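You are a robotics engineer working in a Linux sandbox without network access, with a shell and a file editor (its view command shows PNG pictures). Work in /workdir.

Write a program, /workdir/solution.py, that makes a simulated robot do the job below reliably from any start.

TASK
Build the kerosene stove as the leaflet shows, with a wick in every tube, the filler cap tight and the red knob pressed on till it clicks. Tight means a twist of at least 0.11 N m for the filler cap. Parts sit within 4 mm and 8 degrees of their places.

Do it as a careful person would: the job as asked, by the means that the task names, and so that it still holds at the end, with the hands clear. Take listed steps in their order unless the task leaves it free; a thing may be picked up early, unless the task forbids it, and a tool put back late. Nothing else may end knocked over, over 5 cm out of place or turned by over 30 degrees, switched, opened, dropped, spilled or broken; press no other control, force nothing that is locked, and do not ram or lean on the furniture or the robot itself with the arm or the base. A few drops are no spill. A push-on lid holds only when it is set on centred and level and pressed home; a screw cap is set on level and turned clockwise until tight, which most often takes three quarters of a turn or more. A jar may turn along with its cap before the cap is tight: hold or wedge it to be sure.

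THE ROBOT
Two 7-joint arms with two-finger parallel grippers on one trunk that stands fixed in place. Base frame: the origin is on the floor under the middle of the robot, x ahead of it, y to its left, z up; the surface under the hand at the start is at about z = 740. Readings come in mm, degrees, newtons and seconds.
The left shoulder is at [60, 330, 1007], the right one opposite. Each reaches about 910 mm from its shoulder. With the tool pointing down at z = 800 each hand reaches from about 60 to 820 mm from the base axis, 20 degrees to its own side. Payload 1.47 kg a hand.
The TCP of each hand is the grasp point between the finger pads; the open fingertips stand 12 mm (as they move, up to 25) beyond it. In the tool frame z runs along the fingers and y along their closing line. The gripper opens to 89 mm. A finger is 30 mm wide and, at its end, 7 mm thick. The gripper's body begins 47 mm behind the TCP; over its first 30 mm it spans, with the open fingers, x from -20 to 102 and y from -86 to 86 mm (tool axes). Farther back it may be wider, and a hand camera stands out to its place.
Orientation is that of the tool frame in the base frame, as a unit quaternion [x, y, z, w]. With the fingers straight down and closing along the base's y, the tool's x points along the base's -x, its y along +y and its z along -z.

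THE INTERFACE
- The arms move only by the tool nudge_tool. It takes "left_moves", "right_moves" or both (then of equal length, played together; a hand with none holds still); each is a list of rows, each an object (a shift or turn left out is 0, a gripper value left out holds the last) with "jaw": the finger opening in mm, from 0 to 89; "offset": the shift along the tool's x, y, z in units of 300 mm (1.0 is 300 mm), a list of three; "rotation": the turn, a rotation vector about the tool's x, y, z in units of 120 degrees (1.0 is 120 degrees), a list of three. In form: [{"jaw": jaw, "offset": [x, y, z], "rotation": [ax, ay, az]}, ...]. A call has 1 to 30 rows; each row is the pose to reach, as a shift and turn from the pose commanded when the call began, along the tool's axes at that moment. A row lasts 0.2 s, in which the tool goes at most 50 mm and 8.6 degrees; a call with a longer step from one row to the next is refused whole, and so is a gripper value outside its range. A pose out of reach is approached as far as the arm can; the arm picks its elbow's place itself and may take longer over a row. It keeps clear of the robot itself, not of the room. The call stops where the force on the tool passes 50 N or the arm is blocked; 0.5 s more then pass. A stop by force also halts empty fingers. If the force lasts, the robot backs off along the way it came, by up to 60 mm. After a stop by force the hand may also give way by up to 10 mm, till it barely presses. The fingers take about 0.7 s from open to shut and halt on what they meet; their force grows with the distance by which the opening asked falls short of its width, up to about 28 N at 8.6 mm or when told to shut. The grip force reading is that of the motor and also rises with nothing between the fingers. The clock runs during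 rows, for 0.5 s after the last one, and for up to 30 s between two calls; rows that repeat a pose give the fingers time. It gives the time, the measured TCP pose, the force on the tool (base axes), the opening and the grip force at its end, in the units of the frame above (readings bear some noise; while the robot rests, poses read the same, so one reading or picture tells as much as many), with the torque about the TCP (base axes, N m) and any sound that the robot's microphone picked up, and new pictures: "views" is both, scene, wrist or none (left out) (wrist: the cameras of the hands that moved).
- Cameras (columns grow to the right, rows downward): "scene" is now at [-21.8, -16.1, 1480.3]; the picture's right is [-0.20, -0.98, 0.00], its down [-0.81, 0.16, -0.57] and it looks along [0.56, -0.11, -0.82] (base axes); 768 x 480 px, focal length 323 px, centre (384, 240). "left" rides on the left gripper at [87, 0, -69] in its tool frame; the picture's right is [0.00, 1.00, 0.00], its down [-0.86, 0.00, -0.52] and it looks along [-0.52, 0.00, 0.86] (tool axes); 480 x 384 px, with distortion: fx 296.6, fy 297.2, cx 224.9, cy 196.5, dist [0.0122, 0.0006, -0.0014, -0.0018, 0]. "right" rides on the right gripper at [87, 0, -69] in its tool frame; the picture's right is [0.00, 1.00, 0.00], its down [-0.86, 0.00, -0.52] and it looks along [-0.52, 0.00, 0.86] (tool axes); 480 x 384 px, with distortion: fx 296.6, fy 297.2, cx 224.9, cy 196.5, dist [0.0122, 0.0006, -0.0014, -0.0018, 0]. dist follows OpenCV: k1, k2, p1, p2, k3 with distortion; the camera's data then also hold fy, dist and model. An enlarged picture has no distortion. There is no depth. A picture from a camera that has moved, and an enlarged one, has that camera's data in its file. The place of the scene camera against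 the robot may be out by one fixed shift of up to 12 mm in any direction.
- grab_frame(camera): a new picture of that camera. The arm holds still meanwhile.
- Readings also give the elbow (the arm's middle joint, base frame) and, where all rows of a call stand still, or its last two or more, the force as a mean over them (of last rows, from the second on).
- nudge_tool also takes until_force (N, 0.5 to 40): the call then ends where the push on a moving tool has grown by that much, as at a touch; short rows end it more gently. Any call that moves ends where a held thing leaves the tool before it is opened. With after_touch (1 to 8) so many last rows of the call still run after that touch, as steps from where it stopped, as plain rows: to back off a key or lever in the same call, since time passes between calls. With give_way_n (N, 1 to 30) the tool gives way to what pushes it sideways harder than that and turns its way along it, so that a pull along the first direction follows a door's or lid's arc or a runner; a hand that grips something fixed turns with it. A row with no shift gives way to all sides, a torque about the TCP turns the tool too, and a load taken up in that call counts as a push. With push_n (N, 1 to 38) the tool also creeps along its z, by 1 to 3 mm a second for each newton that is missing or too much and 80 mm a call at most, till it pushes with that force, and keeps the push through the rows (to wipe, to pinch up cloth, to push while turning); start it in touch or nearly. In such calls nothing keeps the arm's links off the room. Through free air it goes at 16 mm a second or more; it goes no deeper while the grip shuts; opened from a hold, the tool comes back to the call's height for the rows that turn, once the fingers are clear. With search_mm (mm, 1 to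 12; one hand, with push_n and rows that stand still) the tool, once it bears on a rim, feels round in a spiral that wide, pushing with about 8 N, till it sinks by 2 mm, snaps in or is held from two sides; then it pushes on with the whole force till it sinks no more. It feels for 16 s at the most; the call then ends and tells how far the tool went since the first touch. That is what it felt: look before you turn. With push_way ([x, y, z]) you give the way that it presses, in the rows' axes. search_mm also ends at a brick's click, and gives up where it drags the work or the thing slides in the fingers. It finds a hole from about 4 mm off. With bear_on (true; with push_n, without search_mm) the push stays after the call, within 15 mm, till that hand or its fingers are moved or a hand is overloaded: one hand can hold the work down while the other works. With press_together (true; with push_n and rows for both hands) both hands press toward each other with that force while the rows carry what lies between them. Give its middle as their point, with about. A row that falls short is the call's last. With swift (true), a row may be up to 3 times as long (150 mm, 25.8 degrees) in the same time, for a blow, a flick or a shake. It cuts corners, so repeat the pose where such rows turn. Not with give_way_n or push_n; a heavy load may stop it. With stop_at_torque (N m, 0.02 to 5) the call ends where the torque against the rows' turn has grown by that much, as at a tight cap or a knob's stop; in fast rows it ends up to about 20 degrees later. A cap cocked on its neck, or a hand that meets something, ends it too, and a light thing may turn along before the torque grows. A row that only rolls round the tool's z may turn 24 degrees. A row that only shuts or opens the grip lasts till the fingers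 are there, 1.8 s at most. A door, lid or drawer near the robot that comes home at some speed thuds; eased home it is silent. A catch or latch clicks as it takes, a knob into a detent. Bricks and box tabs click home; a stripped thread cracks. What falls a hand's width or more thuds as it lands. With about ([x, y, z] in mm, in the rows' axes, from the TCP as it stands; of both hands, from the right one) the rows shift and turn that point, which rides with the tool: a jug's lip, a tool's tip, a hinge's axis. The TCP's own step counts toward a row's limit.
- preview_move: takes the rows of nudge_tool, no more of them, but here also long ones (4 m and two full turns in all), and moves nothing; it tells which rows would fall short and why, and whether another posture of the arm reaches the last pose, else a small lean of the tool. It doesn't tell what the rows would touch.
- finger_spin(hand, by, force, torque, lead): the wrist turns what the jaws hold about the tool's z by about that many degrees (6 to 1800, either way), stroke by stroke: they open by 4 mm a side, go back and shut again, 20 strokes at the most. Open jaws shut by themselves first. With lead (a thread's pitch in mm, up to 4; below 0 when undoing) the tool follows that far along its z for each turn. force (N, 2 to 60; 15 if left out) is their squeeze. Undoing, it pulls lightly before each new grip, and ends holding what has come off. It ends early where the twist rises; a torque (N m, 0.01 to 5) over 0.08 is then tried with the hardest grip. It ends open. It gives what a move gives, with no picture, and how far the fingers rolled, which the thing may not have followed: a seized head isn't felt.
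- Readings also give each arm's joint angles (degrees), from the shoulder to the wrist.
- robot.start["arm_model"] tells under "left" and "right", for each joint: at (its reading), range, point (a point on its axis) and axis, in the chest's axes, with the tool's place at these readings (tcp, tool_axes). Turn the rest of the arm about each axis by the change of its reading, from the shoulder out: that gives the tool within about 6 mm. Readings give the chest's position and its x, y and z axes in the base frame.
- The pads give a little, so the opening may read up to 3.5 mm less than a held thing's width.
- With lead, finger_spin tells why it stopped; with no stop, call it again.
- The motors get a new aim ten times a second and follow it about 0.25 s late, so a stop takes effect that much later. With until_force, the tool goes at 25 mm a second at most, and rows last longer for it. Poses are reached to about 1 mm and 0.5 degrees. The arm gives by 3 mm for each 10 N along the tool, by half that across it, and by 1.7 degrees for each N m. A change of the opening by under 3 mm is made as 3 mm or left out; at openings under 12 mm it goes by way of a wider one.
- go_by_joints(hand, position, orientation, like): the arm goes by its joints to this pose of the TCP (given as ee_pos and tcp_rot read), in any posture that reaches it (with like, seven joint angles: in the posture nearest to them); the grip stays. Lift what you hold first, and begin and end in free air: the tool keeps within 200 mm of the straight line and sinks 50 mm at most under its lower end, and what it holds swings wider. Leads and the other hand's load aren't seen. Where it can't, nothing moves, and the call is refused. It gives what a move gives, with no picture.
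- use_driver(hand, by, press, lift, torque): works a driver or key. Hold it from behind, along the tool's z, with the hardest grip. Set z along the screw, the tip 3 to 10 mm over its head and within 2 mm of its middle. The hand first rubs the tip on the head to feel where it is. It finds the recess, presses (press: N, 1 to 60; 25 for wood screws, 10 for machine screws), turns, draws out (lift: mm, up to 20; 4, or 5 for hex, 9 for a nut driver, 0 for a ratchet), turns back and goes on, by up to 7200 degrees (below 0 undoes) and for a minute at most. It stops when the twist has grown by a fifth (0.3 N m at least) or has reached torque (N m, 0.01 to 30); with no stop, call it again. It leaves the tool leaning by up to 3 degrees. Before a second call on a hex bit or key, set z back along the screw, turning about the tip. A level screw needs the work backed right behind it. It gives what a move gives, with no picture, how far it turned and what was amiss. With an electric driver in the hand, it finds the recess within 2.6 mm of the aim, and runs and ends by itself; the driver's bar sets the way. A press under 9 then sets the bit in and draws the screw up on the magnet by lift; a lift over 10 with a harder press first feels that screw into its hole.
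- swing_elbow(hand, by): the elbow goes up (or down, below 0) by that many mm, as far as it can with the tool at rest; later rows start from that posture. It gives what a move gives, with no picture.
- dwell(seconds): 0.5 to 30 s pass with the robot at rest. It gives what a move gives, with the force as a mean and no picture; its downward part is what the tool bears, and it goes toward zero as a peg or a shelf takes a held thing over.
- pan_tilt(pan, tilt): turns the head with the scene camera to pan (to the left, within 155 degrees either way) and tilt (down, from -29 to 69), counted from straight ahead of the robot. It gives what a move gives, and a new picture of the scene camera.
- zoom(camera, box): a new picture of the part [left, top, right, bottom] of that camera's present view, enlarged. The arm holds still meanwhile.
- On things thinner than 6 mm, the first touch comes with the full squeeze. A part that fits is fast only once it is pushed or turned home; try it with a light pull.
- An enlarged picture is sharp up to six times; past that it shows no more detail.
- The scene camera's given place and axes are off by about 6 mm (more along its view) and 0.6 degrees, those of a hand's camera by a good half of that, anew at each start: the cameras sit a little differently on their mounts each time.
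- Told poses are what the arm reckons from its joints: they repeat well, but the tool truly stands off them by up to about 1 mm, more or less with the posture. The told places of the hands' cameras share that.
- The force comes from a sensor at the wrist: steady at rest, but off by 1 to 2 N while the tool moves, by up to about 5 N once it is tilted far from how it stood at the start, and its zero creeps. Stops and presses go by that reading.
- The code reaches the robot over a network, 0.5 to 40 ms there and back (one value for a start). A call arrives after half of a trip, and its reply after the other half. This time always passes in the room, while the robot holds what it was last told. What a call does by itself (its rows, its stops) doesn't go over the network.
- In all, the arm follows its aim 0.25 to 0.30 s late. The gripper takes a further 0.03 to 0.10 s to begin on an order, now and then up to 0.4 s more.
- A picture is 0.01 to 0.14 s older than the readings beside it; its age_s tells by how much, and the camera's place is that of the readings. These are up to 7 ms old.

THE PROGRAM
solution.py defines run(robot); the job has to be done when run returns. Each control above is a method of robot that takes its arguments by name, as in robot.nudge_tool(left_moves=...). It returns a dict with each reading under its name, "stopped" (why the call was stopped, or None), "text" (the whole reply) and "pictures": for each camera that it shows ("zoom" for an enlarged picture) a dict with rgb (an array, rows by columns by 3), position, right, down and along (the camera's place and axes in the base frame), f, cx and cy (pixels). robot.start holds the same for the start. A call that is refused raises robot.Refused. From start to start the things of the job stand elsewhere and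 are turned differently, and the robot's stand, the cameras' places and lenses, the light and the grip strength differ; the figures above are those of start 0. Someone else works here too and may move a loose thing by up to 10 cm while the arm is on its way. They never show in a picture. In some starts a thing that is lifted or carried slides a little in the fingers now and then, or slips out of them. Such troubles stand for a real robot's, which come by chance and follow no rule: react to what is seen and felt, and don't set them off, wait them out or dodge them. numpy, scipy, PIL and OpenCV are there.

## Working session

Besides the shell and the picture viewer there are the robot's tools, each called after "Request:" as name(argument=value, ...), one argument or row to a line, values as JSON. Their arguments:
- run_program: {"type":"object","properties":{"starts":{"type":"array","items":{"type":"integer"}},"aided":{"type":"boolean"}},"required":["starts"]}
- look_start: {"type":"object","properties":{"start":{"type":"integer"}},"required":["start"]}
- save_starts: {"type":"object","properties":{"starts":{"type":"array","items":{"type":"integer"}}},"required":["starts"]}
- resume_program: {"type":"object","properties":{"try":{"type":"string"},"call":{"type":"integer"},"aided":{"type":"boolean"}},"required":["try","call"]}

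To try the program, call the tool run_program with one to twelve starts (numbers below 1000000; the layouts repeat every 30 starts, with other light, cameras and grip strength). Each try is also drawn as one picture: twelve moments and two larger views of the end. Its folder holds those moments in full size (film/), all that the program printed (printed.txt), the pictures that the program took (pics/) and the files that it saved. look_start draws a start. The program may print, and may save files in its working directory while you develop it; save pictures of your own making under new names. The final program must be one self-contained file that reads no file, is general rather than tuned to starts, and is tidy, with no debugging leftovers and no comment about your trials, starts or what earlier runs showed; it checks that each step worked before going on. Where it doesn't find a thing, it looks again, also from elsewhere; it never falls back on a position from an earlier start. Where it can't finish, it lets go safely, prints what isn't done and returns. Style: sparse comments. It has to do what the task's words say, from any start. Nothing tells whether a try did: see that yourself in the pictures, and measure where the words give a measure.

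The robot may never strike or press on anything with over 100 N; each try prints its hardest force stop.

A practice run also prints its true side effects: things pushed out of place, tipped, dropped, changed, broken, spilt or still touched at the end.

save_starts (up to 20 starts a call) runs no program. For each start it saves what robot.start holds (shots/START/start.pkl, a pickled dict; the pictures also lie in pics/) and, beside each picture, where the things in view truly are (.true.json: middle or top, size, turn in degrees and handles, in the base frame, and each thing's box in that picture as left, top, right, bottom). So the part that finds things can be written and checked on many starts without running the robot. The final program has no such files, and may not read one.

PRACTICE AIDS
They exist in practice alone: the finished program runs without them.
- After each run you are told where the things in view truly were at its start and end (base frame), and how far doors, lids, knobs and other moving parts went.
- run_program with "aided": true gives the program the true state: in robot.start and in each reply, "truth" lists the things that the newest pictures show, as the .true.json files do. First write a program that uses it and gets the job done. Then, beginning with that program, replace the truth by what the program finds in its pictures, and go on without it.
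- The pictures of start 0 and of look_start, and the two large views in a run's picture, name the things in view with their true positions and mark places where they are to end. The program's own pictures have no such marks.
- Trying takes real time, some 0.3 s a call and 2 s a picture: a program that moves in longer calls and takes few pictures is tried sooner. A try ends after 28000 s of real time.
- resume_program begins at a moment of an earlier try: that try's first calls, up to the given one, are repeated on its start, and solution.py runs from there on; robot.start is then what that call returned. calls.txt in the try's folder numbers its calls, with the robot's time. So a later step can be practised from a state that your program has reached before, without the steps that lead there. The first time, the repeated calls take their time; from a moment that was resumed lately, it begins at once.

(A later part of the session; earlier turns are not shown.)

```bash
cd /workdir && cat src/60_build.py
```

```text
# ---------------------------------------------------------------- planning

ANGLES = np.arange(0, 360, 10)
STEEPEST = 62


def tight_cost(gap, slack, tool):
    """How much a tool pose suffers from little room, little reach and its slant."""
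    if gap < 1 or slack < 3:
        return np.inf
    return 0.6 * max(0, 7 - gap) ** 2 + 0.25 * max(0, 45 - slack) + 0.175 * slant(tool)


def parting(grip):
    """The opening that lets go."""
    return max(12.0, grip.width + 7)


def withdrawn(kind, pose, grip, tool):
    """The tool drawn back from a grasp until the fingers are well clear of the part."""
    axis = pose[:3, 2] * np.sign(-pose[:3, 2] @ tool[:3, 2])
    way = axis if grip.offset or axis[2] > 0.9 else UP
    corners = carry(tool, [[x, 0, fingertip(grip.width)] for x in (-15.5, 15.5)])
    return shift(*way * ((carry(pose, kind.shape.cloud) @ way).max() - (corners @ way).min() + 22)) @ tool


@dataclass
class Plan:
    """Take is the tool in the frame of the part at pose. A stopover is a goal on the table instead of the seat."""
    cost: float
    arm: Arm
    pose: np.ndarray
    grip: Grip
    take: np.ndarray
    opening: float
    put: np.ndarray
    stopover: bool


class Planner:
    """Chooses hands and grasps for one part among the things on the bench."""

    def __init__(self, bench, part):
        self.bench, self.part, self.kind = bench, part, part.kind
        self.obstacles = bench.obstacles(part)
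        self.takings = {}

    def taking(self, arm, pose, grip, take):
        """Cost and opening of a grasp."""
        tool, options = pose @ take, [(np.inf, 0)]
        if slant(tool) > STEEPEST or arm.slack(tool) < 3:
            return options[0]
        above = withdrawn(self.kind, pose, grip, tool)
        slack = min(arm.slack(tool), arm.slack(above))
        for spare, cost in (16, 0), (9, 5):
            opening = max(grip.width + spare, 12)
            cost += tight_cost(self.obstacles.gap(arm, tool, opening), slack, tool)
            if (cost < min(options)[0] and hand_distance(take, opening, self.kind.shape.cloud) > 1
                    and self.obstacles.gap(arm, above, opening) > 3):
                options.append((cost, opening))
        return min(options)

    def putting(self, arm, grip, seat, tool, stopover=False):
        """Cost of a tool pose at the seat, and how far above it the part has to be let go."""
        kind, options = self.kind, [(np.inf, 0)]
        hover = shift(z=45 if stopover else kind.hovers[0]) @ tool
        slack = min(arm.slack(tool), arm.slack(hover) + 10) if slant(tool) < STEEPEST else 0
        if slack < 13:
            return options[0]
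        for rise in [0] if stopover else np.linspace(0, kind.guided - 2, 1 + int(kind.guided / 5)):
            gap = self.obstacles.gap(arm, shift(z=rise) @ tool, parting(grip))
            options.append((0.3 * rise + tight_cost(gap, slack, tool), rise))
            if gap > 7:
                break
        cost, rise = min(options)
        if cost < np.inf and kind.radius < 20 and not stopover:
            eye = (hover @ self.bench.cameras[arm.name].mount)[:3, 3]
            foot = carry(seat, [kind.hovers[0] * UP])
            cost += 12 * any(part.hides(foot, eye)[0] for part in self.bench.fitted)
        return cost, rise

    def grasps(self, pose, goal):
        """Grasps, each at all angles about the axis, that are not too steep at either end; the least steep first."""
        kind, grasps = self.kind, []
        either_end = [np.eye(4), kind.flip] if lean(pose) > 45 else [np.eye(4)]
        poses = [pose @ end for end in either_end[:1 + kind.reversible]]
        for pose, end, grip in itertools.product(poses, either_end[:1 + kind.tumbles], kind.grips):
            if 45 < lean(pose) < 135:
                end = end @ turn(z=np.angle((pose @ end)[2, :2] @ [1, 1j], deg=True))
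            for tilt, side in itertools.product(grip.tilts, (1, -1) if grip.offset else (1,)):
                takes = [end @ turn(z=angle) @ grip.pose(tilt, side) for angle in ANGLES]
                slants = [min(slant(place @ take) for take in takes) for place in (pose, goal)]
                if max(slants) < STEEPEST:
                    grasps.append((grip.cost + 3 * (tilt < 0), 0.175 * sum(slants), pose, grip, takes))
        return sorted(grasps, key=lambda grasp: grasp[0] + grasp[1])

    def plans(self, start, goal, stopover=False, wanted=2):
        """Ways to take the part from one pose to another, the best first."""
        plans = []
        for (base, least, pose, grip, takes), arm in itertools.product(self.grasps(start, goal), self.bench.arms):
            base += 0.02 * max(0, 150 - arm.side * pose[1, 3])
            if sum(plan.cost < base + least for plan in plans) >= wanted:
                continue
            key = arm, grip, (pose @ takes[0]).tobytes()
            if key not in self.takings:
                self.takings[key] = np.transpose([self.taking(arm, pose, grip, take) for take in takes])
            starts, openings = self.takings[key]
            if starts.min() == np.inf:
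                continue
            ends = np.array([self.putting(arm, grip, goal, goal @ take, stopover)[0] for take in takes])
            here, there = (np.array([arm.winding(place @ take) for take in takes]) for place in (pose, goal))
            costs = (base + (starts + 0.01 * np.abs(here - arm.winding(arm.aim)))[:, None] + ends
                     + 0.03 * np.abs(here[:, None] - there))
            if self.kind.period:
                costs[(ANGLES[:, None] - ANGLES) % self.kind.period > 0] = np.inf
            i, j = np.unravel_index(costs.argmin(), costs.shape)
            if costs[i, j] < np.inf:
                plans.append(Plan(costs[i, j], arm, pose, grip, takes[i], openings[i], goal @ takes[j], stopover))
        return sorted(plans, key=lambda plan: plan.cost)

    def stopovers(self, seat):
        """Ways to set the part down so that it can go on to the seat, or at least on a freer spot."""
        kind, pose, moves = self.kind, self.part.pose, []
        rests = [kind.rest()] + [kind.rest(90, angle) for angle in range(0, 360, 45) if kind.may_lie and lean(pose) > 45]
        for spot in self.bench.clearings(self.part):
            plans = []
            for rest in rests + [kind.rest(180)] * (kind.tumbles and lean(pose) > 130):
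                there = shift(*spot) @ rest
                for plan in self.plans(pose, there, True, 1)[:1]:
                    onward = self.plans(there, seat, False, 1)
                    if onward:
                        plans.append(replace(plan, cost=plan.cost + onward[0].cost))
                    elif norm(spot[:2] - pose[:2, 3]) > 60:
                        moves.append(plan)
            yield from sorted(plans, key=lambda plan: plan.cost)
        yield from moves

    def choose(self, seat, shun):
        """The best plan that the arm can follow; after failures the first few come last."""
        plans = self.plans(self.part.pose, seat, False, 2 + shun)[:8]
        for plan in itertools.chain(plans[shun:], plans[:shun], self.stopovers(seat)):
            log(f'plan {self.kind.name} cost {plan.cost:.1f} {plan.arm.name} slant {slant(plan.pose @ plan.take):.0f} {slant(plan.put):.0f} wind {plan.arm.winding(plan.pose @ plan.take):.0f} {plan.arm.winding(plan.put):.0f} open {plan.opening:.0f} level {plan.grip.level} stopover {plan.stopover} cpu {time.process_time():.0f}')  #DEV
            self.bench.ready(plan.arm)
            tool = plan.pose @ plan.take
            hover = shift(z=45 if plan.stopover else self.kind.hovers[0]) @ plan.put
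            if plan.arm.can_follow(withdrawn(self.kind, plan.pose, plan.grip, tool), tool, hover, plan.put):
                return plan
        return None


# ---------------------------------------------------------------- assembling

STEPS = ('red knob', 'filler cap', 'wick', 'inner sleeve', 'flame spreader', 'outer sleeve', 'heat shield', 'leg',
         'pot ring')
CAP_GRIP = Grip(30, 0, 11)
CAP_ON, CAP_TIGHT = 67, 61.5
PECKS = ([(0, 0)] + [polar(1.3, angle) for angle in (0, 180, 60, 240, 120, 300)]
         + [polar(2.4, angle + half) for angle in (0, 30, 150, 60, 120, 90) for half in (0, 180)])
LEAD = 4.0
TWIST = 0.18


def held_fit(kind, arm, views, others):
    """A held part may have slid down in the fingers. It turns in them if it hangs by a wall or has met something."""
    axes, spin = shift(*carry(arm.pose, 17 * UP)) @ turn(z=heading(arm.pose)), 2 * bool(kind.period)
    taken, last = arm.pose @ arm.taken, arm.pose @ arm.hold
    close, wide = (([3, 2, 2.5, 2.5, 2, spin], [5, 3, 5, 5, 6, 2 * spin]) if arm.grip.offset
                   else ([2.2, 1.5, 1.0, 0.5, 0.8, 0], [3, 1.5, 4, 1, 6, 0]))
    loose = bool(arm.grip.offset or arm.felt)
    starts = [(shift(z=-slid) @ taken, close) for slid in range(0, 21, 5)] + [(last, close), (last, wide)] * loose
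    fits = [Fit(kind.shape, start, axes, doubt, views, others).search().refine() for start, doubt in starts]

    def worth(fit):
        change = inverse(axes) @ fit.pose @ inverse(taken) @ axes
        odd = 0.007 * (np.r_[change[:3, 3], turn_of(change)] / np.maximum(wide if loose else close, 0.5)) ** 2
        if change[2, 3] < 0:
            odd[2] = min(odd[2], 0.06)
        unfelt = min(0.02 * abs(arm.pose[2, 3] - fit.pose[2, 3] - arm.felt), 0.2) if arm.felt else 0
        return fit.quality() - odd.sum() - unfelt

    log('  slides', [(round(f.quality(), 2), round(float(worth(f)), 2)) for f in fits])  #DEV
    return max(fits, key=worth)


class Builder:
    def __init__(self, robot):
        self.robot = robot
        self.bench = Bench(robot)
        self.part = None
        self.failures = self.searches = 0
        self.clicked = False

    # -- the order of things

    def build(self):
        for arm in self.bench.arms:
            arm.move(arm.within_reach(shift(z=max(0, 1130 - arm.aim[2, 3])) @ arm.aim))
            arm.untwist()
        self.persist(self.bench.get_bearings)
        for kind in (KINDS[name] for name in STEPS):
            while self.free_seats(kind):
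                self.persist(functools.partial(self.mount, kind), kind)

    def persist(self, step, kind=None):
        """Does a step; after a mishap it gets clear, looks again and has another go."""
        self.part, self.searches = None, 0
        for self.failures in range(7):
            log(f'==== {kind and kind.name} go {self.failures} t {self.robot_time():.0f} cpu {time.process_time():.0f}')  #DEV
            try:
                if self.failures:
                    self.recover(kind)
                return step()
            except (Trouble, self.robot.Refused) as trouble:
                log('TROUBLE', trouble)  #DEV
                print(f'Trying again: {trouble}.')
        raise Hopeless('it failed again and again')

    def get_clear(self, keep_load):
        for arm in self.bench.arms:
            if arm.aim[2, 3] < 1040:
                arm.feel(arm.within_reach(shift(z=55) @ arm.aim), 8, 12)
            if arm.load and not keep_load:
                self.put_aside(arm)
            if not arm.load and arm.width < 20:
                arm.jaws(30)

    def recover(self, kind):
        """Gets the hands clear and finds out where the part in work has got to."""
        bench, part = self.bench, self.part
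        self.get_clear(keep_load=self.failures % 2)
        if kind is None:
            return
        bench.find_tank(bench.look_over_table())
        if any(arm.load for arm in bench.arms):
            return
        seat, spot = self.free_seats(kind)[0], part and part.middle
        point = carry(bench.tank.pose @ seat, kind.height / 2 * UP)
        at_seat = part is not None and norm(spot[:2] - point[:2]) < 40
        if part in bench.loose and (at_seat or self.failures > 1):
            bench.loose.remove(part)
        if at_seat and self.seen_seated(part, seat, bench.look_round(point, 65 + 0.7 * kind.radius)):
            bench.loose.append(part)
        else:
            bench.survey([kind], spot)
            self.searches += bench.missing(kind) == len(self.free_seats(kind))
            if self.searches > 1:
                raise Hopeless(f'the {kind.name} is nowhere to be seen')

    def finish(self):
        """Lets go, clears the hands away and says what is left to do."""
        for step in (lambda: self.get_clear(False), *(functools.partial(self.bench.park, arm) for arm in self.bench.arms)):
            with contextlib.suppress(Trouble, self.robot.Refused):
                step()
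        fitted = [part.kind.name for part in self.bench.fitted]
        left = [f'{KINDS[name].count - fitted.count(name)} x {name}' for name in STEPS if fitted.count(name) < KINDS[name].count]
        print('Not done: ' + ', '.join(left) + '.' if left else 'The stove is built.')

    def seats(self, kind):
        """Where the parts of a kind belong, in the tank's frame."""
        def fitted(name):
            return [part.seat for part in self.bench.fitted if part.kind.name == name]

        if kind.name == 'flame spreader':
            return [shift(*carry(fitted('inner sleeve')[0], 85 * UP)[:2], 148)]
        if kind.name == 'pot ring':
            tips = np.array([carry(seat, 130 * UP)[:2] for seat in fitted('leg')])
            middle = tips.mean(0)
            return [shift(*middle, 180) @ turn(z=np.angle((((tips - middle) @ [1, 1j]) ** 3).sum(), deg=True) / 3)]
        radius, angles, z = {
            'red knob': (RIM_CIRCLE, [0], 65), 'filler cap': (RIM_CIRCLE, [NECK_ANGLE], CAP_ON),
            'wick': (WICK_CIRCLE, TUBE_ANGLES, 71), 'inner sleeve': (0, [0], 71), 'outer sleeve': (0, [0], 63),
            'heat shield': (0, [0], 55), 'leg': (RIM_CIRCLE, SOCKET_ANGLES, 55)}[kind.name]
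        return [shift(*polar(radius, angle), z) for angle in angles]

    def free_seats(self, kind):
        """The farthest first."""
        taken = [part.seat for part in self.bench.fitted if part.kind is kind]
        free = [seat for seat in self.seats(kind) if all(norm(seat[:2, 3] - other[:2, 3]) > 10 for other in taken)]
        return sorted(free, key=lambda seat: -(self.bench.tank.pose @ seat)[0, 3])

    def mount(self, kind):
        """Fits one more part of a kind."""
        bench = self.bench
        placed = [part for part, seat in itertools.product(bench.loose, self.free_seats(kind))
                  if part.kind is kind and self.sits(part.pose, seat) and (self.clicked or kind.name != 'red knob')]
        self.part = part = placed[0] if placed else self.place(kind, self.free_seats(kind)[0])
        if kind.name == 'filler cap':
            self.tighten(part)
        part.seat = inverse(bench.tank.pose) @ part.pose
        bench.loose.remove(part)
        bench.fitted.append(part)

    def place(self, kind, seat):
        held = [arm for arm in self.bench.arms if arm.load]
        arm = held[0] if held else self.fetch(kind, self.bench.tank.pose @ seat)
        seat = self.deliver(arm, seat)
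        if kind.name == 'red knob':
            self.press_home(arm)
        part = self.let_go(arm)
        self.check_seated(arm, part, seat)
        return part

    # -- picking up and setting aside

    def fetch(self, kind, seat):
        """Picks a part up so that it can go on its seat; gives the arm that holds it."""
        for _ in range(7):
            parts = [part for part in self.bench.loose if part.kind is kind]
            if not parts:
                raise Trouble(f'no {kind.name} is to be seen')
            for self.part in sorted(parts, key=lambda part: (part.in_holder, norm(part.pose[:2, 3] - seat[:2, 3]))):
                planner = Planner(self.bench, self.part)
                plan = planner.choose(seat, self.failures // 2)
                if plan:
                    break
            else:
                raise Trouble(f'no hand can bring the {kind.name} to its place')
            arm, part = plan.arm, self.part
            part.pose = plan.pose
            self.bench.travel(arm, withdrawn(kind, part.pose, plan.grip, part.pose @ plan.take), plan.opening)
            self.bench.refit(part, arm)
            if planner.taking(arm, part.pose, plan.grip, plan.take)[0] < np.inf:
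                self.pick_up(part, plan)
                if not plan.stopover:
                    return arm
                self.set_down(arm, plan.put)
        raise Trouble(f'there is no room to take the {kind.name}')

    def pick_up(self, part, plan):
        arm, grip, kind, tool = plan.arm, plan.grip, part.kind, part.pose @ plan.take
        above = withdrawn(kind, part.pose, grip, tool)
        thin = isinstance(grip, FlankGrip) and kind.radius < 10
        arm.move(above, rest=0)
        if arm.feel(shift(z=-3 * thin) @ tool, 5):
            if norm(arm.pose[:3, 3] - tool[:3, 3]) > 3.5:
                arm.move(above, speed=15)
                raise Trouble(f'the fingers met something on the way to the {kind.name}')
            arm.play([shift(z=0.5) @ arm.aim] * 2)
        if abs(arm.jaws(0) - grip.width) > 2.7:
            arm.jaws(plan.opening)
            arm.move(above, speed=15)
            raise Trouble(f'the fingers missed the {kind.name}')
        self.bench.loose.remove(part)
        arm.load, arm.grip, arm.felt = part, grip, None
        arm.hold = arm.taken = inverse(arm.aim) @ part.pose
        lift = part.pose[:3, 2] * (kind.holder.cloud[:, 2].max() + 22) if part.in_holder else 45 * UP
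        part.in_holder = False
        arm.move(shift(*lift) @ arm.aim, speed=15, rest=0)

    def set_down(self, arm, tool):
        """Sets the held part on the table, with the tool about at that pose."""
        self.bench.travel(arm, shift(z=45) @ tool)
        if not arm.feel(shift(z=5) @ tool, 5) and not arm.feel(shift(z=-25) @ tool, 2):
            raise Trouble(f'the {arm.load.kind.name} finds no ground')
        part = self.let_go(arm)
        part.pose, part.stray = part.flat(), True

    def put_aside(self, arm):
        part = arm.load
        part.pose = arm.aim @ arm.hold
        planner, rest = Planner(self.bench, part), shift(*-part.middle[:2]) @ part.flat()
        for spot in self.bench.clearings(part):
            poses = [shift(*spot - part.shape.lowest(rest) * UP) @ turn(z=angle) @ rest for angle in ANGLES]
            costs = [planner.putting(arm, arm.grip, pose, pose @ inverse(arm.hold), True)[0] for pose in poses]
            if min(costs) < np.inf:
                return self.set_down(arm, poses[np.argmin(costs)] @ inverse(arm.hold))
        raise Trouble(f'there is no place to put the {part.kind.name} aside')

    def let_go(self, arm):
        part, grip = arm.load, arm.grip
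        part.pose = arm.pose @ arm.hold
        arm.load = None
        self.bench.loose.append(part)
        arm.jaws(parting(grip))
        arm.move(withdrawn(part.kind, part.pose, grip, arm.aim), speed=15)
        return part

    # -- fitting

    def measure_load(self, arm, seat):
        """Finds how the part lies in the fingers, in the same pictures as the tank."""
        part, pose = arm.load, arm.pose @ arm.hold
        point = (carry(pose, part.kind.height * UP) + seat[:3, 3]) / 2
        views = self.bench.sight(arm, point, max(65 + 0.7 * part.kind.radius, 15 + point[2] - seat[2, 3]))
        fit = held_fit(part.kind, arm, views, self.bench.around(point, part))
        note_fit('held', fit, pose)  #DEV
        if fit.quality() < 0.3:
            raise Trouble(f'the {part.kind.name} is not as it was taken')
        arm.hold = inverse(arm.pose) @ fit.pose

    def line_up(self, arm, seat, hover):
        """Brings the held part over its seat, which is given in the tank's frame."""
        for _ in range(4):
            self.measure_load(arm, self.bench.tank.pose @ seat)
            goal = shift(z=hover) @ self.bench.tank.pose @ seat @ inverse(arm.hold)
            miss = inverse(arm.pose @ arm.hold) @ goal @ arm.hold
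            arm.move(goal, speed=10)
            if norm(miss[:3, 3]) < 3 and norm(turn_of(miss)) < 4:
                return
        raise Trouble(f'the {arm.load.kind.name} does not line up')

    def best_spin(self, arm, seat):
        """The seat turned so that the hand has most room, and how far above it the part has to be let go."""
        planner, options = Planner(self.bench, arm.load), []
        for spin in range(0, 360, planner.kind.period or 5):
            pose = self.bench.tank.pose @ seat @ turn(z=spin)
            tool = pose @ inverse(arm.hold)
            cost, rise = planner.putting(arm, arm.grip, pose, tool)
            options.append((cost + 0.03 * abs(arm.winding(tool) - arm.winding(arm.aim)), rise, spin))
        cost, rise, spin = min(options)
        log(f'spin cost {cost:.1f} rise {rise} spin {spin}')  #DEV
        if cost == np.inf:
            raise Trouble(f'the {planner.kind.name} cannot be set down as it is held')
        return seat @ turn(z=spin), rise

    def deliver(self, arm, seat):
        """Sets the held part on its seat; gives that seat as the part is turned."""
        bench, kind = self.bench, arm.load.kind

        def tool(height):
            return shift(z=height) @ bench.tank.pose @ seat @ inverse(arm.hold)

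        for _ in range(3):
            hold = arm.hold
            seat, rise = self.best_spin(arm, seat)
            bench.travel(arm, tool(kind.hovers[0]))
            self.line_up(arm, seat, kind.hovers[0])
            slid = inverse(hold) @ arm.hold
            if norm(slid[:3, 3]) < 5 and norm(turn_of(slid)) < 5:
                break
        for attempt in range(3):
            for hover in kind.hovers[1:]:
                if arm.feel(tool(hover), 5):
                    break
                self.line_up(arm, seat, hover)
            else:
                if self.lower(arm, tool(0), rise, PECKS[:(1, 7, 19, 19)[attempt + (kind.radius < 30)]]):
                    return seat
            arm.move(shift(z=tool(kind.hovers[0])[2, 3] - arm.aim[2, 3]) @ arm.aim, speed=10)
            self.line_up(arm, seat, kind.hovers[0])
        raise Trouble(f'the {kind.name} does not go onto its seat')

    def lower(self, arm, tool, rise, pecks):
        """Lowers the held part into its guide, a little aside each time that it meets the rim; tells whether it is in."""
        kind = arm.load.kind
        stages = (kind.entry + 4, 5), (max(kind.entry - 4, rise), 1.2), (rise - 1.0 * (not rise), 3)
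        for i, peck in enumerate(pecks):
            aside = shift(*carry(turn(z=heading(tool)), [*peck, 0])) @ tool
            if i:
                arm.move(shift(z=tool[2, 3] + stages[0][0] - arm.aim[2, 3]) @ arm.aim, speed=5, rest=0)
            any(arm.feel(shift(z=height) @ aside, speed) for height, speed in stages)
            height = arm.pose[2, 3] - tool[2, 3]
            log(f'lowered to {height:.1f} peck {i} off', (arm.pose - aside)[:2, 3])  #DEV
            slid = (arm.pose @ (arm.taken - arm.hold))[2, 3]
            if height <= min(kind.guided, max(rise + 3, kind.guided - slid)):
                return True
            arm.felt = tool[2, 3] - (tool @ arm.hold)[2, 3] + height - kind.entry
            if abs(height - kind.entry) > 4:
                break
        return False

    def sits(self, pose, seat):
        miss = inverse(self.bench.tank.pose @ seat) @ pose
        return norm(miss[:2, 3]) < 4 and -9 < miss[2, 3] < 4 and lean(miss) < 6

    def seen_seated(self, part, seat, views):
        """Tells whether the views show a part on a seat, and notes how it sits."""
        pose, spin = self.bench.tank.pose @ seat, 1.5 * bool(part.kind.period)
        near, far = (Fit(part.shape, pose, pose, doubt, views, self.bench.around(pose[:3, 3], part)).search().refine()
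                     for doubt in ([1.2, 1.2, 1, 0.7, 0.7, spin], [1.5, 1.5, 6, 2, 2, spin]))
        fit, least = (far, 0.45) if far.quality() > near.quality() + 0.05 else (near, 0.3)
        log(f'  near {near.quality():.2f} far {far.quality():.2f}')  #DEV
        note_fit('seated', fit, pose)  #DEV
        part.pose = fit.pose
        return fit.quality() > least and self.sits(fit.pose, seat)

    def check_seated(self, arm, part, seat):
        """Looks whether a part sits as it should, in doubt from all sides."""
        bench, radius = self.bench, 65 + 0.7 * part.kind.radius
        part.pose = bench.tank.pose @ seat
        if not self.seen_seated(part, seat, bench.sight(arm, part.middle, radius)):
            if not self.seen_seated(part, seat, bench.look_round(part.middle, radius)):
                raise Trouble(f'the {part.kind.name} does not sit in its place')

    def press_home(self, arm):
        start, zero = arm.aim, min(arm.read('ft_force')[2], 4)
        for depth in np.arange(2, 15, 2.0):
            arm.play([shift(z=-depth) @ start] * 2)
            self.clicked = any(sound in arm.reply['text'] for sound in ('snap', 'click'))
            if self.clicked or arm.read('ft_force')[2] - zero > 32:
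                break
        arm.play([shift(z=0.5) @ arm.pose] * 2)
        if not self.clicked:
            raise Trouble('the red knob does not click')

    # -- the filler cap

    def screw_stroke(self, neck):
        """The arm, the first tool pose and the length of the best stroke at the cap."""
        obstacles, best = self.bench.obstacles(self.part), (0, None, None, 0)
        for tilt, arm in itertools.product(CAP_GRIP.tilts, self.bench.arms):
            tools = [neck @ turn(z=-angle) @ CAP_GRIP.pose(tilt) for angle in ANGLES]
            free = [min(arm.slack(tool), arm.slack(shift(z=45) @ tool)) > 8
                    and obstacles.gap(arm, shift(z=-3) @ tool, CAP_GRIP.width + 10) > 2.5 for tool in tools] * 2
            for i, tool in enumerate(tools):
                steps = min((free[i:] + [False]).index(False) - 1, 15)
                worth = (10 * steps * (1 - abs(tilt) / 120) - 0.05 * norm(arm.aim[:3, 3] - neck[:3, 3])
                         - 0.02 * abs(arm.winding(tool) - 180 - 5 * steps) + 100)
                if steps > 1 and worth > best[0]:
                    best = worth, arm, tool, 10 * steps
        if not best[1]:
            raise Trouble('no hand can turn the filler cap')
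        return best[1:]

    def stroke(self, arm, start, length, axis):
        """Turns the cap clockwise by that much at most; tells whether it bears the twist."""
        def at(angle, sink):
            return shift(*axis[:2], -sink) @ turn(z=-angle) @ shift(*-axis[:2]) @ start

        def twist():
            return (arm.read('ft_torque') + np.cross((arm.pose[:3, 3] - axis) / 1000, arm.read('ft_force')))[2]

        zero, angle = twist(), 0
        if abs(arm.jaws(0) - CAP_GRIP.width) > 2.7:
            raise Trouble('the fingers missed the filler cap')
        while angle < length - 2:
            angles = np.linspace(angle, length, int((length - angle) / 7.5) + 2)[1:]
            stop = arm.play([at(a, 1.2 + LEAD * a / 360) for a in angles], stop_at_torque=0.09)
            if not stop:
                break
            angle = max(angle, (heading(start) - heading(arm.pose) + 20) % 360 - 20)
            sink = start[2, 3] - arm.pose[2, 3]
            for _ in range(8):
                angle += 1.5
                arm.play([at(angle, sink)] * 3)
                log(f'   twist {twist() - zero:.3f}')  #DEV
                if twist() - zero > TWIST:
                    return True
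        return False

    def tighten(self, cap):
        bench, seat = self.bench, self.seats(cap.kind)[0]
        arm, start, length = self.screw_stroke(bench.tank.pose @ seat)
        log('stroke', arm.name, slant(start), arm.winding(start), length)  #DEV
        bench.ready(arm)
        bench.travel(arm, shift(z=45) @ start, 40)
        start = inverse(bench.tank.pose) @ start
        bench.sight(arm, cap.middle, 80)
        start, axis = bench.tank.pose @ start, (bench.tank.pose @ seat)[:3, 3]
        arm.move(shift(z=45) @ start)
        if arm.feel(start, 5):
            raise Trouble('the fingers met something on the way to the filler cap')
        for _ in range(int(1500 / length) + 1):
            try:
                if self.stroke(arm, start, length, axis):
                    break
            finally:
                arm.jaws(40)
            arm.move(start)
        else:
            raise Trouble('the filler cap does not get tight')
        arm.move(shift(z=45) @ arm.aim, speed=15)
        self.check_seated(arm, cap, shift(z=CAP_TIGHT - CAP_ON) @ seat)

    def robot_time(self):  #DEV
        return max(a.reply['time'] for a in self.bench.arms)  #DEV


def run(robot):
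    builder = Builder(robot)
    try:
        builder.build()
    except (Hopeless, Trouble, robot.Refused) as trouble:
        print(f'Stopping: {trouble}.')
    builder.finish()
```

```bash
cd /workdir && cat src/00_head.py src/30_things.py
```

```text
"""Assembles the kerosene stove in the leaflet's order. Units: mm, degrees, N, N m."""
import contextlib
import functools
import itertools
from dataclasses import dataclass, replace

import cv2
import numpy as np
from scipy.spatial import ConvexHull, cKDTree
from scipy.spatial.transform import Rotation
import pickle, time  #DEV
LOG = open('log.txt', 'w') if 'OFFLINE' not in globals() else None  #DEV
np.set_printoptions(precision=2, suppress=True, linewidth=200)  #DEV
def log(*a): print(*a, file=LOG, flush=True)  #DEV

TABLE = 740.0
BOARD = TABLE + 9.0
UP = np.array([0.0, 0.0, 1.0])


class Trouble(Exception):
    """A step did not work."""


class Hopeless(Exception):
    """Another go would not help."""


# ---------------------------------------------------------------- poses (4 x 4)

def shift(x=0.0, y=0.0, z=0.0):
    pose = np.eye(4)
    pose[:3, 3] = x, y, z
    return pose


def turn(x=0.0, y=0.0, z=0.0):
    pose = np.eye(4)
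    pose[:3, :3] = cv2.Rodrigues(np.radians([x, y, z], dtype=float))[0]
    return pose


def motion(change):
    return shift(*change[:3]) @ turn(*change[3:])


def turn_of(pose):
    return Rotation.from_matrix(pose[:3, :3]).as_rotvec(degrees=True)


def inverse(pose):
    return np.linalg.inv(pose)


def row_count(a, b, speed):
    """How many rows the step from a to b is worth, at that many mm a row."""
    return max(norm(b[:3, 3] - a[:3, 3]) / speed, norm(turn_of(inverse(a) @ b)) / 7.8, 1e-6)


def carry(pose, points):
    return np.asarray(points) @ pose[:3, :3].T + pose[:3, 3]


def norm(vectors):
    return np.linalg.norm(vectors, axis=-1)


def polar(radius, angle):
    return radius * np.cos(np.radians(angle)), radius * np.sin(np.radians(angle))


def wrap(angle):
    return (angle + 180) % 360 - 180


def lean(pose):
    """Angle between the pose's z axis and the vertical."""
    return float(np.degrees(np.arccos(np.clip(pose[2, 2], -1, 1))))


def slant(tool):
    """Angle by which a tool points away from straight down."""
    return 180 - lean(tool)


def heading(pose):
    return np.degrees(np.arctan2(-pose[0, 1], pose[1, 1]))


def tool_down(yaw, tilt=0.0):
    """Tool orientation; a tilt above 0 swings the fingers toward the camera's side."""
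    return turn(z=yaw) @ turn(y=180 + tilt)


# ---------------------------------------------------------------- the parts

# Paints: ranges of redness, yellowness and lightness.
GREEN = (-3, -0.18), (-1, 1), (-3, 1)
RED = (0.55, 4), (-1, 0.5), (-1.2, 2)
BRASS = (0.02, 0.5), (0.48, 4), (-1.1, 2)
BROWN = (0.34, 0.8), (0.1, 1.2), (-2.2, -0.3)
WOOD = (0.16, 0.42), (0.12, 0.5), (-0.9, 1)
PALE = (-0.05, 0.19), (-0.15, 0.15), (-0.7, 1)
GREY = (-0.08, 0.18), (-0.2, 0.17), (-1.4, -0.25)
DARK = (-0.14, 0.4), (-0.5, 0.5), (-4, -0.42)
NEUTRAL = (-0.1, 0.19), (-0.2, 0.17), (-1.6, 1)
BARE = (-0.08, 0.08), (-0.12, 0.12), (-0.8, 0.4)

STEEP = 46, -46, 53, -53, 60, -60, 75, -75, 90, -90


@dataclass(frozen=True)
class Grip:
    """The fingers close on the axis, or on a wall at the offset, and reach from top down to level."""
    width: float
    level: float
    top: float
    offset: float = 0.0
    cost: float = 0.0
    tilts = 0, 12, -12, 22, -22, 31, -31, 39, -39, 46, -46

    def pose(self, tilt, side=1):
        """The tool in the part's frame, with the pads centred on the gripped stretch."""
        bite, slope = self.top - self.level, np.tan(np.radians(abs(tilt))) + 1e-9
        across = max(min(31 * np.cos(np.radians(tilt)), bite / slope) - bite * slope, 0) / 2
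        way = 1 if tilt >= 0 else -1
        return (shift(way * across, side * self.offset, self.level) @ tool_down(0, tilt)
                @ shift(way * 15.5, 0, -fingertip(self.width)))


@dataclass(frozen=True)
class FlankGrip:
    """For a lying part: the leading corner of the pads stands at level and only so far beyond the axis."""
    width: float
    level: float
    beyond: float
    cost: float = 20.0
    tilts: tuple = (31, -31, 39, -39) + STEEP
    offset = 0.0

    def pose(self, tilt, side=1):
        way = np.sign(tilt)
        return (shift(-way * self.beyond, 0, self.level) @ tool_down(0, tilt)
                @ shift(-way * 15.5, 0, -fingertip(self.width)))


@dataclass(eq=False)
class Kind:
    """A sort of part. Its marks (paint, weight, radius, heights) are rings of colour around its axis.
    Above its seat it is lined up at the hovers, meets its guide at entry and may be let go below guided.
    The telltale shows at one end only; a reversible part has two like ends."""
    name: str
    shape: Shape
    paint: tuple
    marks: tuple
    grips: tuple = ()
    hovers: tuple = ()
    entry: float = 0.0
    guided: float = 0.0
    count: int = 1
    holder: Shape = None
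    telltale: Shape = None
    reversible: bool = False
    tipping: float = 0.0
    period: int = 0

    def radius(self):
        return max(np.hypot(x, y) + r for x, y, r, *_ in self.shape.tubes)

    def height(self):
        return max(row[5] for row in self.shape.tubes)

    @property
    def span(self):
        return max(self.radius, self.height / 2)

    @property
    def flip(self):
        return shift(z=self.height) @ turn(y=180)

    @property
    def may_lie(self):
        return self.reversible or self.telltale is not None

    @property
    def tumbles(self):
        """So small that it may be found any way up."""
        return bool(self.span < 20)

    def rest(self, tip=0, angle=0):
        """The pose on a floor at the origin, tipped over toward that angle."""
        pose = turn(z=angle) @ turn(y=tip) @ shift(z=-self.height / 2)
        return shift(z=-self.shape.lowest(pose)) @ pose


STOVE = Kind('tank', TANK, GREEN, ((GREEN, 1, 88, (50,)), (GREEN, -0.5, 45, (66,)), (GREEN, -0.3, 130, (45,))),
             period=360)
KINDS = {kind.name: kind for kind in (
    Kind('heat shield', SHIELD, GREEN, ((GREEN, 1, 70, (40, 70, 100)), (GREEN, -0.5, 95, (70,))),
         (Grip(3.7, 101, 115, 72.3),), (138, 45), 8, 4, reversible=True, tipping=4),
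    Kind('pot ring', RING, DARK, ((DARK, 1, 85, (7,)), (DARK, -0.6, 42, (7,)), (DARK, -0.4, 122, (7,))),
         (Grip(4.6, 4.5, 15, 67.5),), (28,), 13, 4, tipping=1, period=120),
    Kind('outer sleeve', OUTER, DARK, ((DARK, 1, 54, (25, 55, 85)), (DARK, -0.8, 80, (30, 80))),
         (Grip(4.5, 82, 100, 56.7),), (130, 72), 8, 4, reversible=True, tipping=5),
    Kind('inner sleeve', INNER, DARK, ((DARK, 1, 26, (20, 45, 75)), (DARK, -0.8, 50, (20, 70))),
         (Grip(63, 60, 85), Grip(7, 68, 85, 29, 25), FlankGrip(63, 72, 10)), (70,), 8, 4, reversible=True, tipping=9),
    Kind('flame spreader', SPREADER, GREY, ((GREY, 1, 24, (14,)), (GREY, -0.8, 47, (12,))),
         (Grip(17.7, 14, 26),), (23,), 8, 4, tipping=5),
    Kind('leg', LEG, NEUTRAL, ((BROWN, 0.5, 9, (15, 28)), (GREY, 0.5, 0, (65, 90, 115))),
         (Grip(14, 103, 125), FlankGrip(14, 85, 4.5), FlankGrip(14, 112, 4.5, 28)), (45,), 30, 16,
         count=3, holder=LEG_HOLDER, telltale=LEG_PIN),
    Kind('wick', WICK, NEUTRAL, ((BROWN, 0.6, 9, (10, 18)), (PALE, 0.4, 0, (40, 52))),
         (Grip(10, 36, 53), FlankGrip(10, 45, 2.5), FlankGrip(10, 35, 2.5, 25)), (45,), 30, 21,
         count=10, holder=WICK_HOLDER, reversible=True),
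    Kind('red knob', KNOB, RED, ((RED, 1, 6, (12,)), (RED, -0.5, 24, (12,))),
         (Grip(27, 4, 21), Grip(27, 11, 21, cost=10), FlankGrip(27, 18, 10), FlankGrip(27, 25, 10, 25, STEEP),
          FlankGrip(27, 25, 6, 35, STEEP[4:])),
         (26,), 11, 4, telltale=KNOB_HOLE, tipping=14),
    Kind('filler cap', CAP, BRASS, ((BRASS, 1, 8, (9,)), (BRASS, -0.8, 26, (9,))),
         (Grip(30, 3, 16), Grip(30, 8, 16, cost=15), FlankGrip(30, 18, 12),
          FlankGrip(30, 22, 7, 35, STEEP[4:])),
         (19,), 4, 2.5, telltale=CAP_HOLE, tipping=14))}


@dataclass(eq=False)
class Thing:
    shape: Shape
    pose: np.ndarray

    @property
    def cloud(self):
        return carry(self.pose, self.shape.cloud)

    def hides(self, points, eye):
        back = inverse(self.pose)
        return self.shape.hides(carry(back, points), carry(back, eye))

    def distance(self, points):
        return self.shape.distance(carry(inverse(self.pose), points))


class Leaflet(Thing):
    def distance(self, points):
        x, y, z = carry(inverse(self.pose), points).T
        return np.max([0.5 * z - 0.87 * x - 6, np.abs(y) - 212, x - 300], 0)


class Part(Thing):
    """A stray part does not stand as it was laid out. A fitted one has a seat in the tank's frame."""

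    def __init__(self, kind, pose, in_holder=False, stray=False):
        super().__init__(kind.shape, pose)
        self.kind, self.in_holder, self.stray, self.seat = kind, in_holder, stray, None

    @property
    def axes(self):
        return self.pose @ shift(z=self.kind.height / 2)

    @property
    def middle(self):
        return self.axes[:3, 3]

    @property
    def tipping(self):
        """How far its lean is in doubt."""
        return 0.5 if self.in_holder else max(self.kind.tipping, 9 * self.stray)

    def clashes(self, things):
        """Tells whether it takes up the room of one of the things."""
        kind, cloud = self.kind, self.cloud
        hull = Thing(tube(kind.radius, 0, kind.height), self.pose)
        things = [thing for thing in things if norm(thing.pose[:2, 3] - self.middle[:2]) < 300]
        peers = [thing for thing in things if isinstance(thing, Part) and abs(thing.kind.radius - kind.radius) < 6]
        return (any(np.mean(thing.distance(cloud) < -1) > 0.15 for thing in things)
                or any(hull.distance([peer.middle])[0] < 3 for peer in peers))

    def flat(self):
        """The nearest pose in which it rests flat on the table or a board."""
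        hinge, angle = np.cross(UP, self.pose[:3, 2]), lean(self.pose)
        hinge *= (90 * round(angle / 90) - angle) / (norm(hinge) + 1e-9)
        pose = shift(*self.middle) @ turn(*hinge) @ shift(*-self.middle) @ self.pose
        lowest = self.shape.lowest(pose)
        return shift(z=min(TABLE - lowest, BOARD - lowest, key=abs)) @ pose


# ---------------------------------------------------------------- finding things

class Area:
    """A rectangle of the table as a grid, and the views that show it."""

    def __init__(self, views, low, high, step=2.0):
        self.views, self.step = views, step
        self.xy = np.stack(np.meshgrid(*(np.arange(a, b, step) for a, b in zip(low, high)), indexing='ij'), -1)

    def flatten(self, view, image, z):
        """A view's map as it lies on the level plane at that height."""
        corner = np.array([[0, self.step, self.xy[0, 0, 0]], [self.step, 0, self.xy[0, 0, 1]], [0, 0, z], [0, 0, 1]])
        lens = np.array([[view.f, 0, view.centre[0]], [0, view.f, view.centre[1]], [0, 0, 1]])
        return cv2.warpPerspective(image, lens @ inverse(view.pose)[:3] @ corner, self.xy.shape[1::-1],
                                   flags=cv2.INTER_LINEAR | cv2.WARP_INVERSE_MAP)

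    def paint(self, paint, z):
        """The share of the views in which each point at that height shows the paint."""
        total = np.zeros(self.xy.shape, np.float32)
        for view in self.views:
            total += self.flatten(view, view.painted(paint), z)
        return total[..., 0] / (total[..., 1] + 75)

    def novelty(self, z):
        """Lower where the views show no change."""
        changes = [self.flatten(view, view.changed, z) for view in self.views if view.before]
        return 0.35 + 0.65 * np.max(changes, 0) if changes else np.ones(self.xy.shape[:2], np.float32)

    def grains(self, heights, known):
        """The edges on which the views agree at each height, apart from those of the known things."""
        totals = np.zeros((len(heights),) + self.xy.shape[:2] + (3,), np.float32)
        for view in self.views:
            scale = view.scale(np.r_[self.xy.mean((0, 1)), TABLE])
            weight, unknown = np.float32(min(scale, 1.5) ** 2 / 255), view.unexplained(known, min(scale, 3))
            for total, z in zip(totals, heights):
                free = weight * cv2.erode(self.flatten(view, view.free, z), None)[..., None]
                grain = grain_of(self.flatten(view, view.blurred(0.8), z), 1.0)
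                total[..., :2] += free * grain * (self.flatten(view, unknown, z) > 128)[..., None]
                total[..., 2:] += free
        return totals[..., :2] / (totals[..., 2:] + 0.5)

    def gather(self, image, points, values=1.0):
        """At each place, the mean of a map at these offsets from it, times the values."""
        reach = int(np.abs(points).max() / self.step) + 4
        cells = np.arange(-reach, reach + 1) * self.step
        along_x, along_y = (np.maximum(1 - np.abs(cells - points[:, i, None]) / self.step, 0) for i in (0, 1))
        return cv2.filter2D(image, -1, np.float32((along_x.T * values) @ along_y / len(points)))

    def likeness(self, marks):
        score = 0
        for paint, weight, radius, heights in marks:
            found = sum(self.paint(paint, TABLE + 5 + z) for z in heights) / len(heights)
            found = cv2.GaussianBlur(found, (0, 0), (1 + 0.03 * radius) / self.step)
            score = score + weight * self.gather(found, circle(0, 0, radius, 0, 12 + 2 * radius)[0])
        return score

    def outlined(self, grain, points, tangents):
        """At each place, how well the edges follow an outline."""
        tx, ty = tangents[:, 0], tangents[:, 1]
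        return self.gather(grain[..., 0], points, tx * tx - ty * ty) - self.gather(grain[..., 1], points, 2 * tx * ty)

    def peaks(self, score, apart):
        score = score.copy()
        while score.max() > 0.1:
            cell = np.unravel_index(score.argmax(), score.shape)
            yield float(score[cell]), cell
            score[norm(self.xy - self.xy[cell]) < apart] = 0


def standing_guesses(kind, area, others):
    """Likely parts by their colours, as they stand on the table or in holders."""
    score = area.likeness(kind.marks)
    for other in others:
        if not kind.tumbles or other.kind is STOVE:
            score[norm(area.xy - other.middle[:2]) < other.kind.radius + 0.6 * kind.radius] = 0
    floor = BOARD if kind.holder else TABLE + 5 * (kind.tipping > 0)
    for likeness, cell in area.peaks(score, 8 + kind.radius):
        yield likeness, Part(kind, shift(*area.xy[cell], floor), in_holder=kind.holder is not None)


def stray_guesses(kind, area, floors, known):
    """Likely parts by their outline from above, standing or lying on any of the floors."""
    radius, half = kind.radius, kind.height / 2
    rim, level = max(row[2:] for row in kind.shape.rims)
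    ways = {level: [(kind.rest(), *circle(0, 0, rim, 0, 48))]}
    if kind.may_lie:
        sides = [segment((-half, y, 0), (half, y, 0), 30) for y in (-radius, radius)]
        ends = [segment((x, -radius, 0), (x, radius, 0), int(30 * radius / half)) for x in (-half, half)]
        beyond = [(points + (half + 12) * np.sign(points[:, :1]) * [1, 0, 0], tangents[:, [1, 0, 2]])
                  for points, tangents in (segment((-15, y, 0), (15, y, 0), 8) for y in (-radius, radius))]
        lines = [np.vstack(rows) for rows in zip(*sides, *ends, *beyond)]
        ways[radius] = [(kind.rest(90, angle), *(carry(turn(z=angle), rows) for rows in lines))
                        for angle in np.arange(0, 180, min(15, 220 / half))]
    best, poses = np.zeros(area.xy.shape[:2], np.float32), []
    which = np.zeros(best.shape, int)
    for level, rests in ways.items():
        for floor, grain in zip(floors, area.grains(floors + level, known)):
            grain = cv2.GaussianBlur(grain, (0, 0), (0.5 + 0.06 * radius) / area.step)
            tint = (0.3 + area.paint(kind.paint, floor + level)) * area.novelty(floor + level)
            for rest, points, tangents in rests:
                score = area.outlined(grain, points, tangents) * area.gather(tint, 0.6 * points)
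                which[score > best], best = len(poses), np.maximum(best, score)
                poses.append(shift(z=floor) @ rest)
    return [(likeness, Part(kind, shift(*area.xy[cell]) @ poses[which[cell]], stray=True))
            for likeness, cell in itertools.islice(area.peaks(best, 5 + 0.6 * kind.span), 40)]


def best_turn(shape, pose, views, others, period):
    """The pose turned about its own axis, and shifted a little, to where the pictures support it best."""
    changes = np.array([[x, y, 0, 0, 0, 0] for x in range(-9, 10, 3) for y in range(-9, 10, 3)], float)
    options = []
    for angle in range(0, period, 4):
        fit = Fit(shape, pose @ turn(z=angle), pose, [0] * 6, views, others)
        support = sum((o.support(changes, 3.5 * o.scale) for o in fit.outlines(6.0)), np.zeros(len(changes)))
        fit.change = changes[support.argmax()]
        options.append((support.max(), fit.pose))
    return max(options, key=lambda option: option[0])[1]


def nearest_views(views, point, count, others=()):
    def worth(view):
        hidden = view.robot_hides(point[None])[0] or any(other.hides(point[None], view.eye)[0] for other in others)
        return view.scale(point) * view.covers(view.project(point), 0) * (1 - 0.7 * hidden)

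    return [view for view in sorted(views, key=worth, reverse=True)[:count] if worth(view) > 0]


def telltale_support(kind, fit):
    """Above 0 where the telltale shows, below 0 where it should and does not."""
    if kind.telltale is None:
        return 0.0
    sign = Fit(kind.telltale, fit.pose, fit.axes, [0] * 6, fit.views, fit.others)
    sign.slips = fit.slips
    return sign.quality(2.5) - 0.3 * sign.seen / (sign.seen + 10)


def recognise(part, views, others):
    """Moves a guessed part to its best fit in the views and gives the quality of that."""
    kind, poses = part.kind, [part.pose]
    others = [other for other in others if norm(other.pose[:2, 3] - part.middle[:2]) < 260]
    views = nearest_views(views, part.middle, 5, others)
    if kind.period:
        poses = [best_turn(kind.shape, part.pose, views[:2], others, kind.period)]
    elif kind.tumbles:
        poses += [shift(*part.middle) @ turn(z=angle) @ turn(y=tip) @ shift(z=-kind.height / 2)
                  for tip, angle in [(0, 0), (180, 0)] + [(90, angle) for angle in range(0, 360, 30)]]
    elif kind.telltale and not part.in_holder:
        poses.append(part.pose @ kind.flip)
    stray, tipping = 2.5 + 0.05 * kind.radius, part.tipping
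    doubt = [stray, stray, (4 + 0.05 * kind.span * part.stray) if tipping > 0.5 else 1, tipping, tipping, 2 * bool(kind.period)]
    shape = kind.shape + kind.holder if part.in_holder else kind.shape
    fits = [Fit(shape, pose, pose @ shift(z=kind.height / 2), doubt, views, others).search().refine() for pose in poses]
    worths = [fit.quality() + 0.5 * telltale_support(kind, fit) for fit in fits]
    fit = fits[np.argmax(worths)]
    if len(fits) > 1: log('   ways', sorted([(round(w, 2), round(f.quality(), 2), round(lean(f.pose))) for w, f in zip(worths, fits)])[::-1][:5])  #DEV
    part.pose = fit.pose @ kind.flip if kind.reversible and lean(fit.pose) > 90 else fit.pose
    if part.in_holder:
        bare = Fit(kind.shape, fit.pose, fit.axes, [0] * 6, views, others + [Thing(kind.holder, fit.pose)])
        bare.slips = fit.slips
        return min(fit.quality(), bare.quality() + 0.1)
    return fit.quality()


def close_fit(part, views, others):
    """The exact pose of a known part; resting flat where the pictures allow that."""
    kind, tipping, spin = part.kind, 0.6 * part.tipping, 1.5 * bool(part.kind.period)
    shape = kind.shape + kind.holder if part.in_holder else kind.shape
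    others = [other for other in others if other.shape is not kind.holder or norm(other.pose[:2, 3] - part.middle[:2]) > 15]
    doubt = [2.5, 2.5, 0.3 if part.in_holder else 2, tipping, tipping, spin]
    fit = Fit(shape, part.pose, part.axes, doubt, views, others).search().align().refine()
    flat = Part(kind, Part(kind, fit.pose).flat())
    if norm(turn_of(inverse(flat.pose) @ fit.pose)) < 0.7 * part.tipping and norm(flat.pose[:3, 3] - fit.pose[:3, 3]) < 6:
        doubt = [1.5, 1.5, 0.2, 0.1, 0.1, 2 if 45 < lean(flat.pose) < 135 else spin]
        level = Fit(shape, flat.pose, shift(*flat.middle), doubt, views, others).search(3).align().refine()
        return level if level.quality() > fit.quality() - 0.1 else fit
    return fit


def detect(count, guesses, views, others):
    """The best fitting of the guessed parts that take up no room of the others."""
    tried, found = [], []
    for likeness, part in itertools.islice((guess for guess in guesses if not guess[1].clashes(others)), count + 14):
        if len(found) == count and min(worth for worth, _, other in tried if other in found) > likeness + 0.7:
            break
        quality = recognise(part, views, others)
        tried.append((quality + likeness, quality, part))
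        found = []
        for worth, quality, part in sorted(tried, key=lambda row: -row[0]):
            if len(found) < count and (quality > 0.42 or quality > 0.3 and worth > 0.8) and not part.clashes(others + found):
                found.append(part)
    if tried: log(part.kind.name, [(round(w - q, 2), round(q, 2)) for w, q, _ in tried])  #DEV
    return found


def find_leaflet(views, tank):
    """The leaflet stands behind the work, facing the robot."""
    fits = []
    for x, y in itertools.product(range(140, 400, 80), range(-360, 460, 80)):
        pose = shift(tank[0] + x, tank[1] + y, TABLE)
        fits.append(Fit(LEAFLET, pose, pose, [30, 30, 0, 0, 0, 6], views[:1]).search(7, 300))
    fits = sorted(fits, key=Fit.quality)[-3:]
    fits = [Fit(LEAFLET, fit.pose, fit.pose, [6, 6, 1, 0, 0.5, 1.5], views).search(5) for fit in fits]
    best = max(fits, key=Fit.quality)
    log('leaflet', best.pose[:2, 3], round(heading(best.pose)), round(best.quality(), 2))  #DEV
    return [Leaflet(LEAFLET_BULK, best.pose)] if best.quality() > 0.25 else []
```

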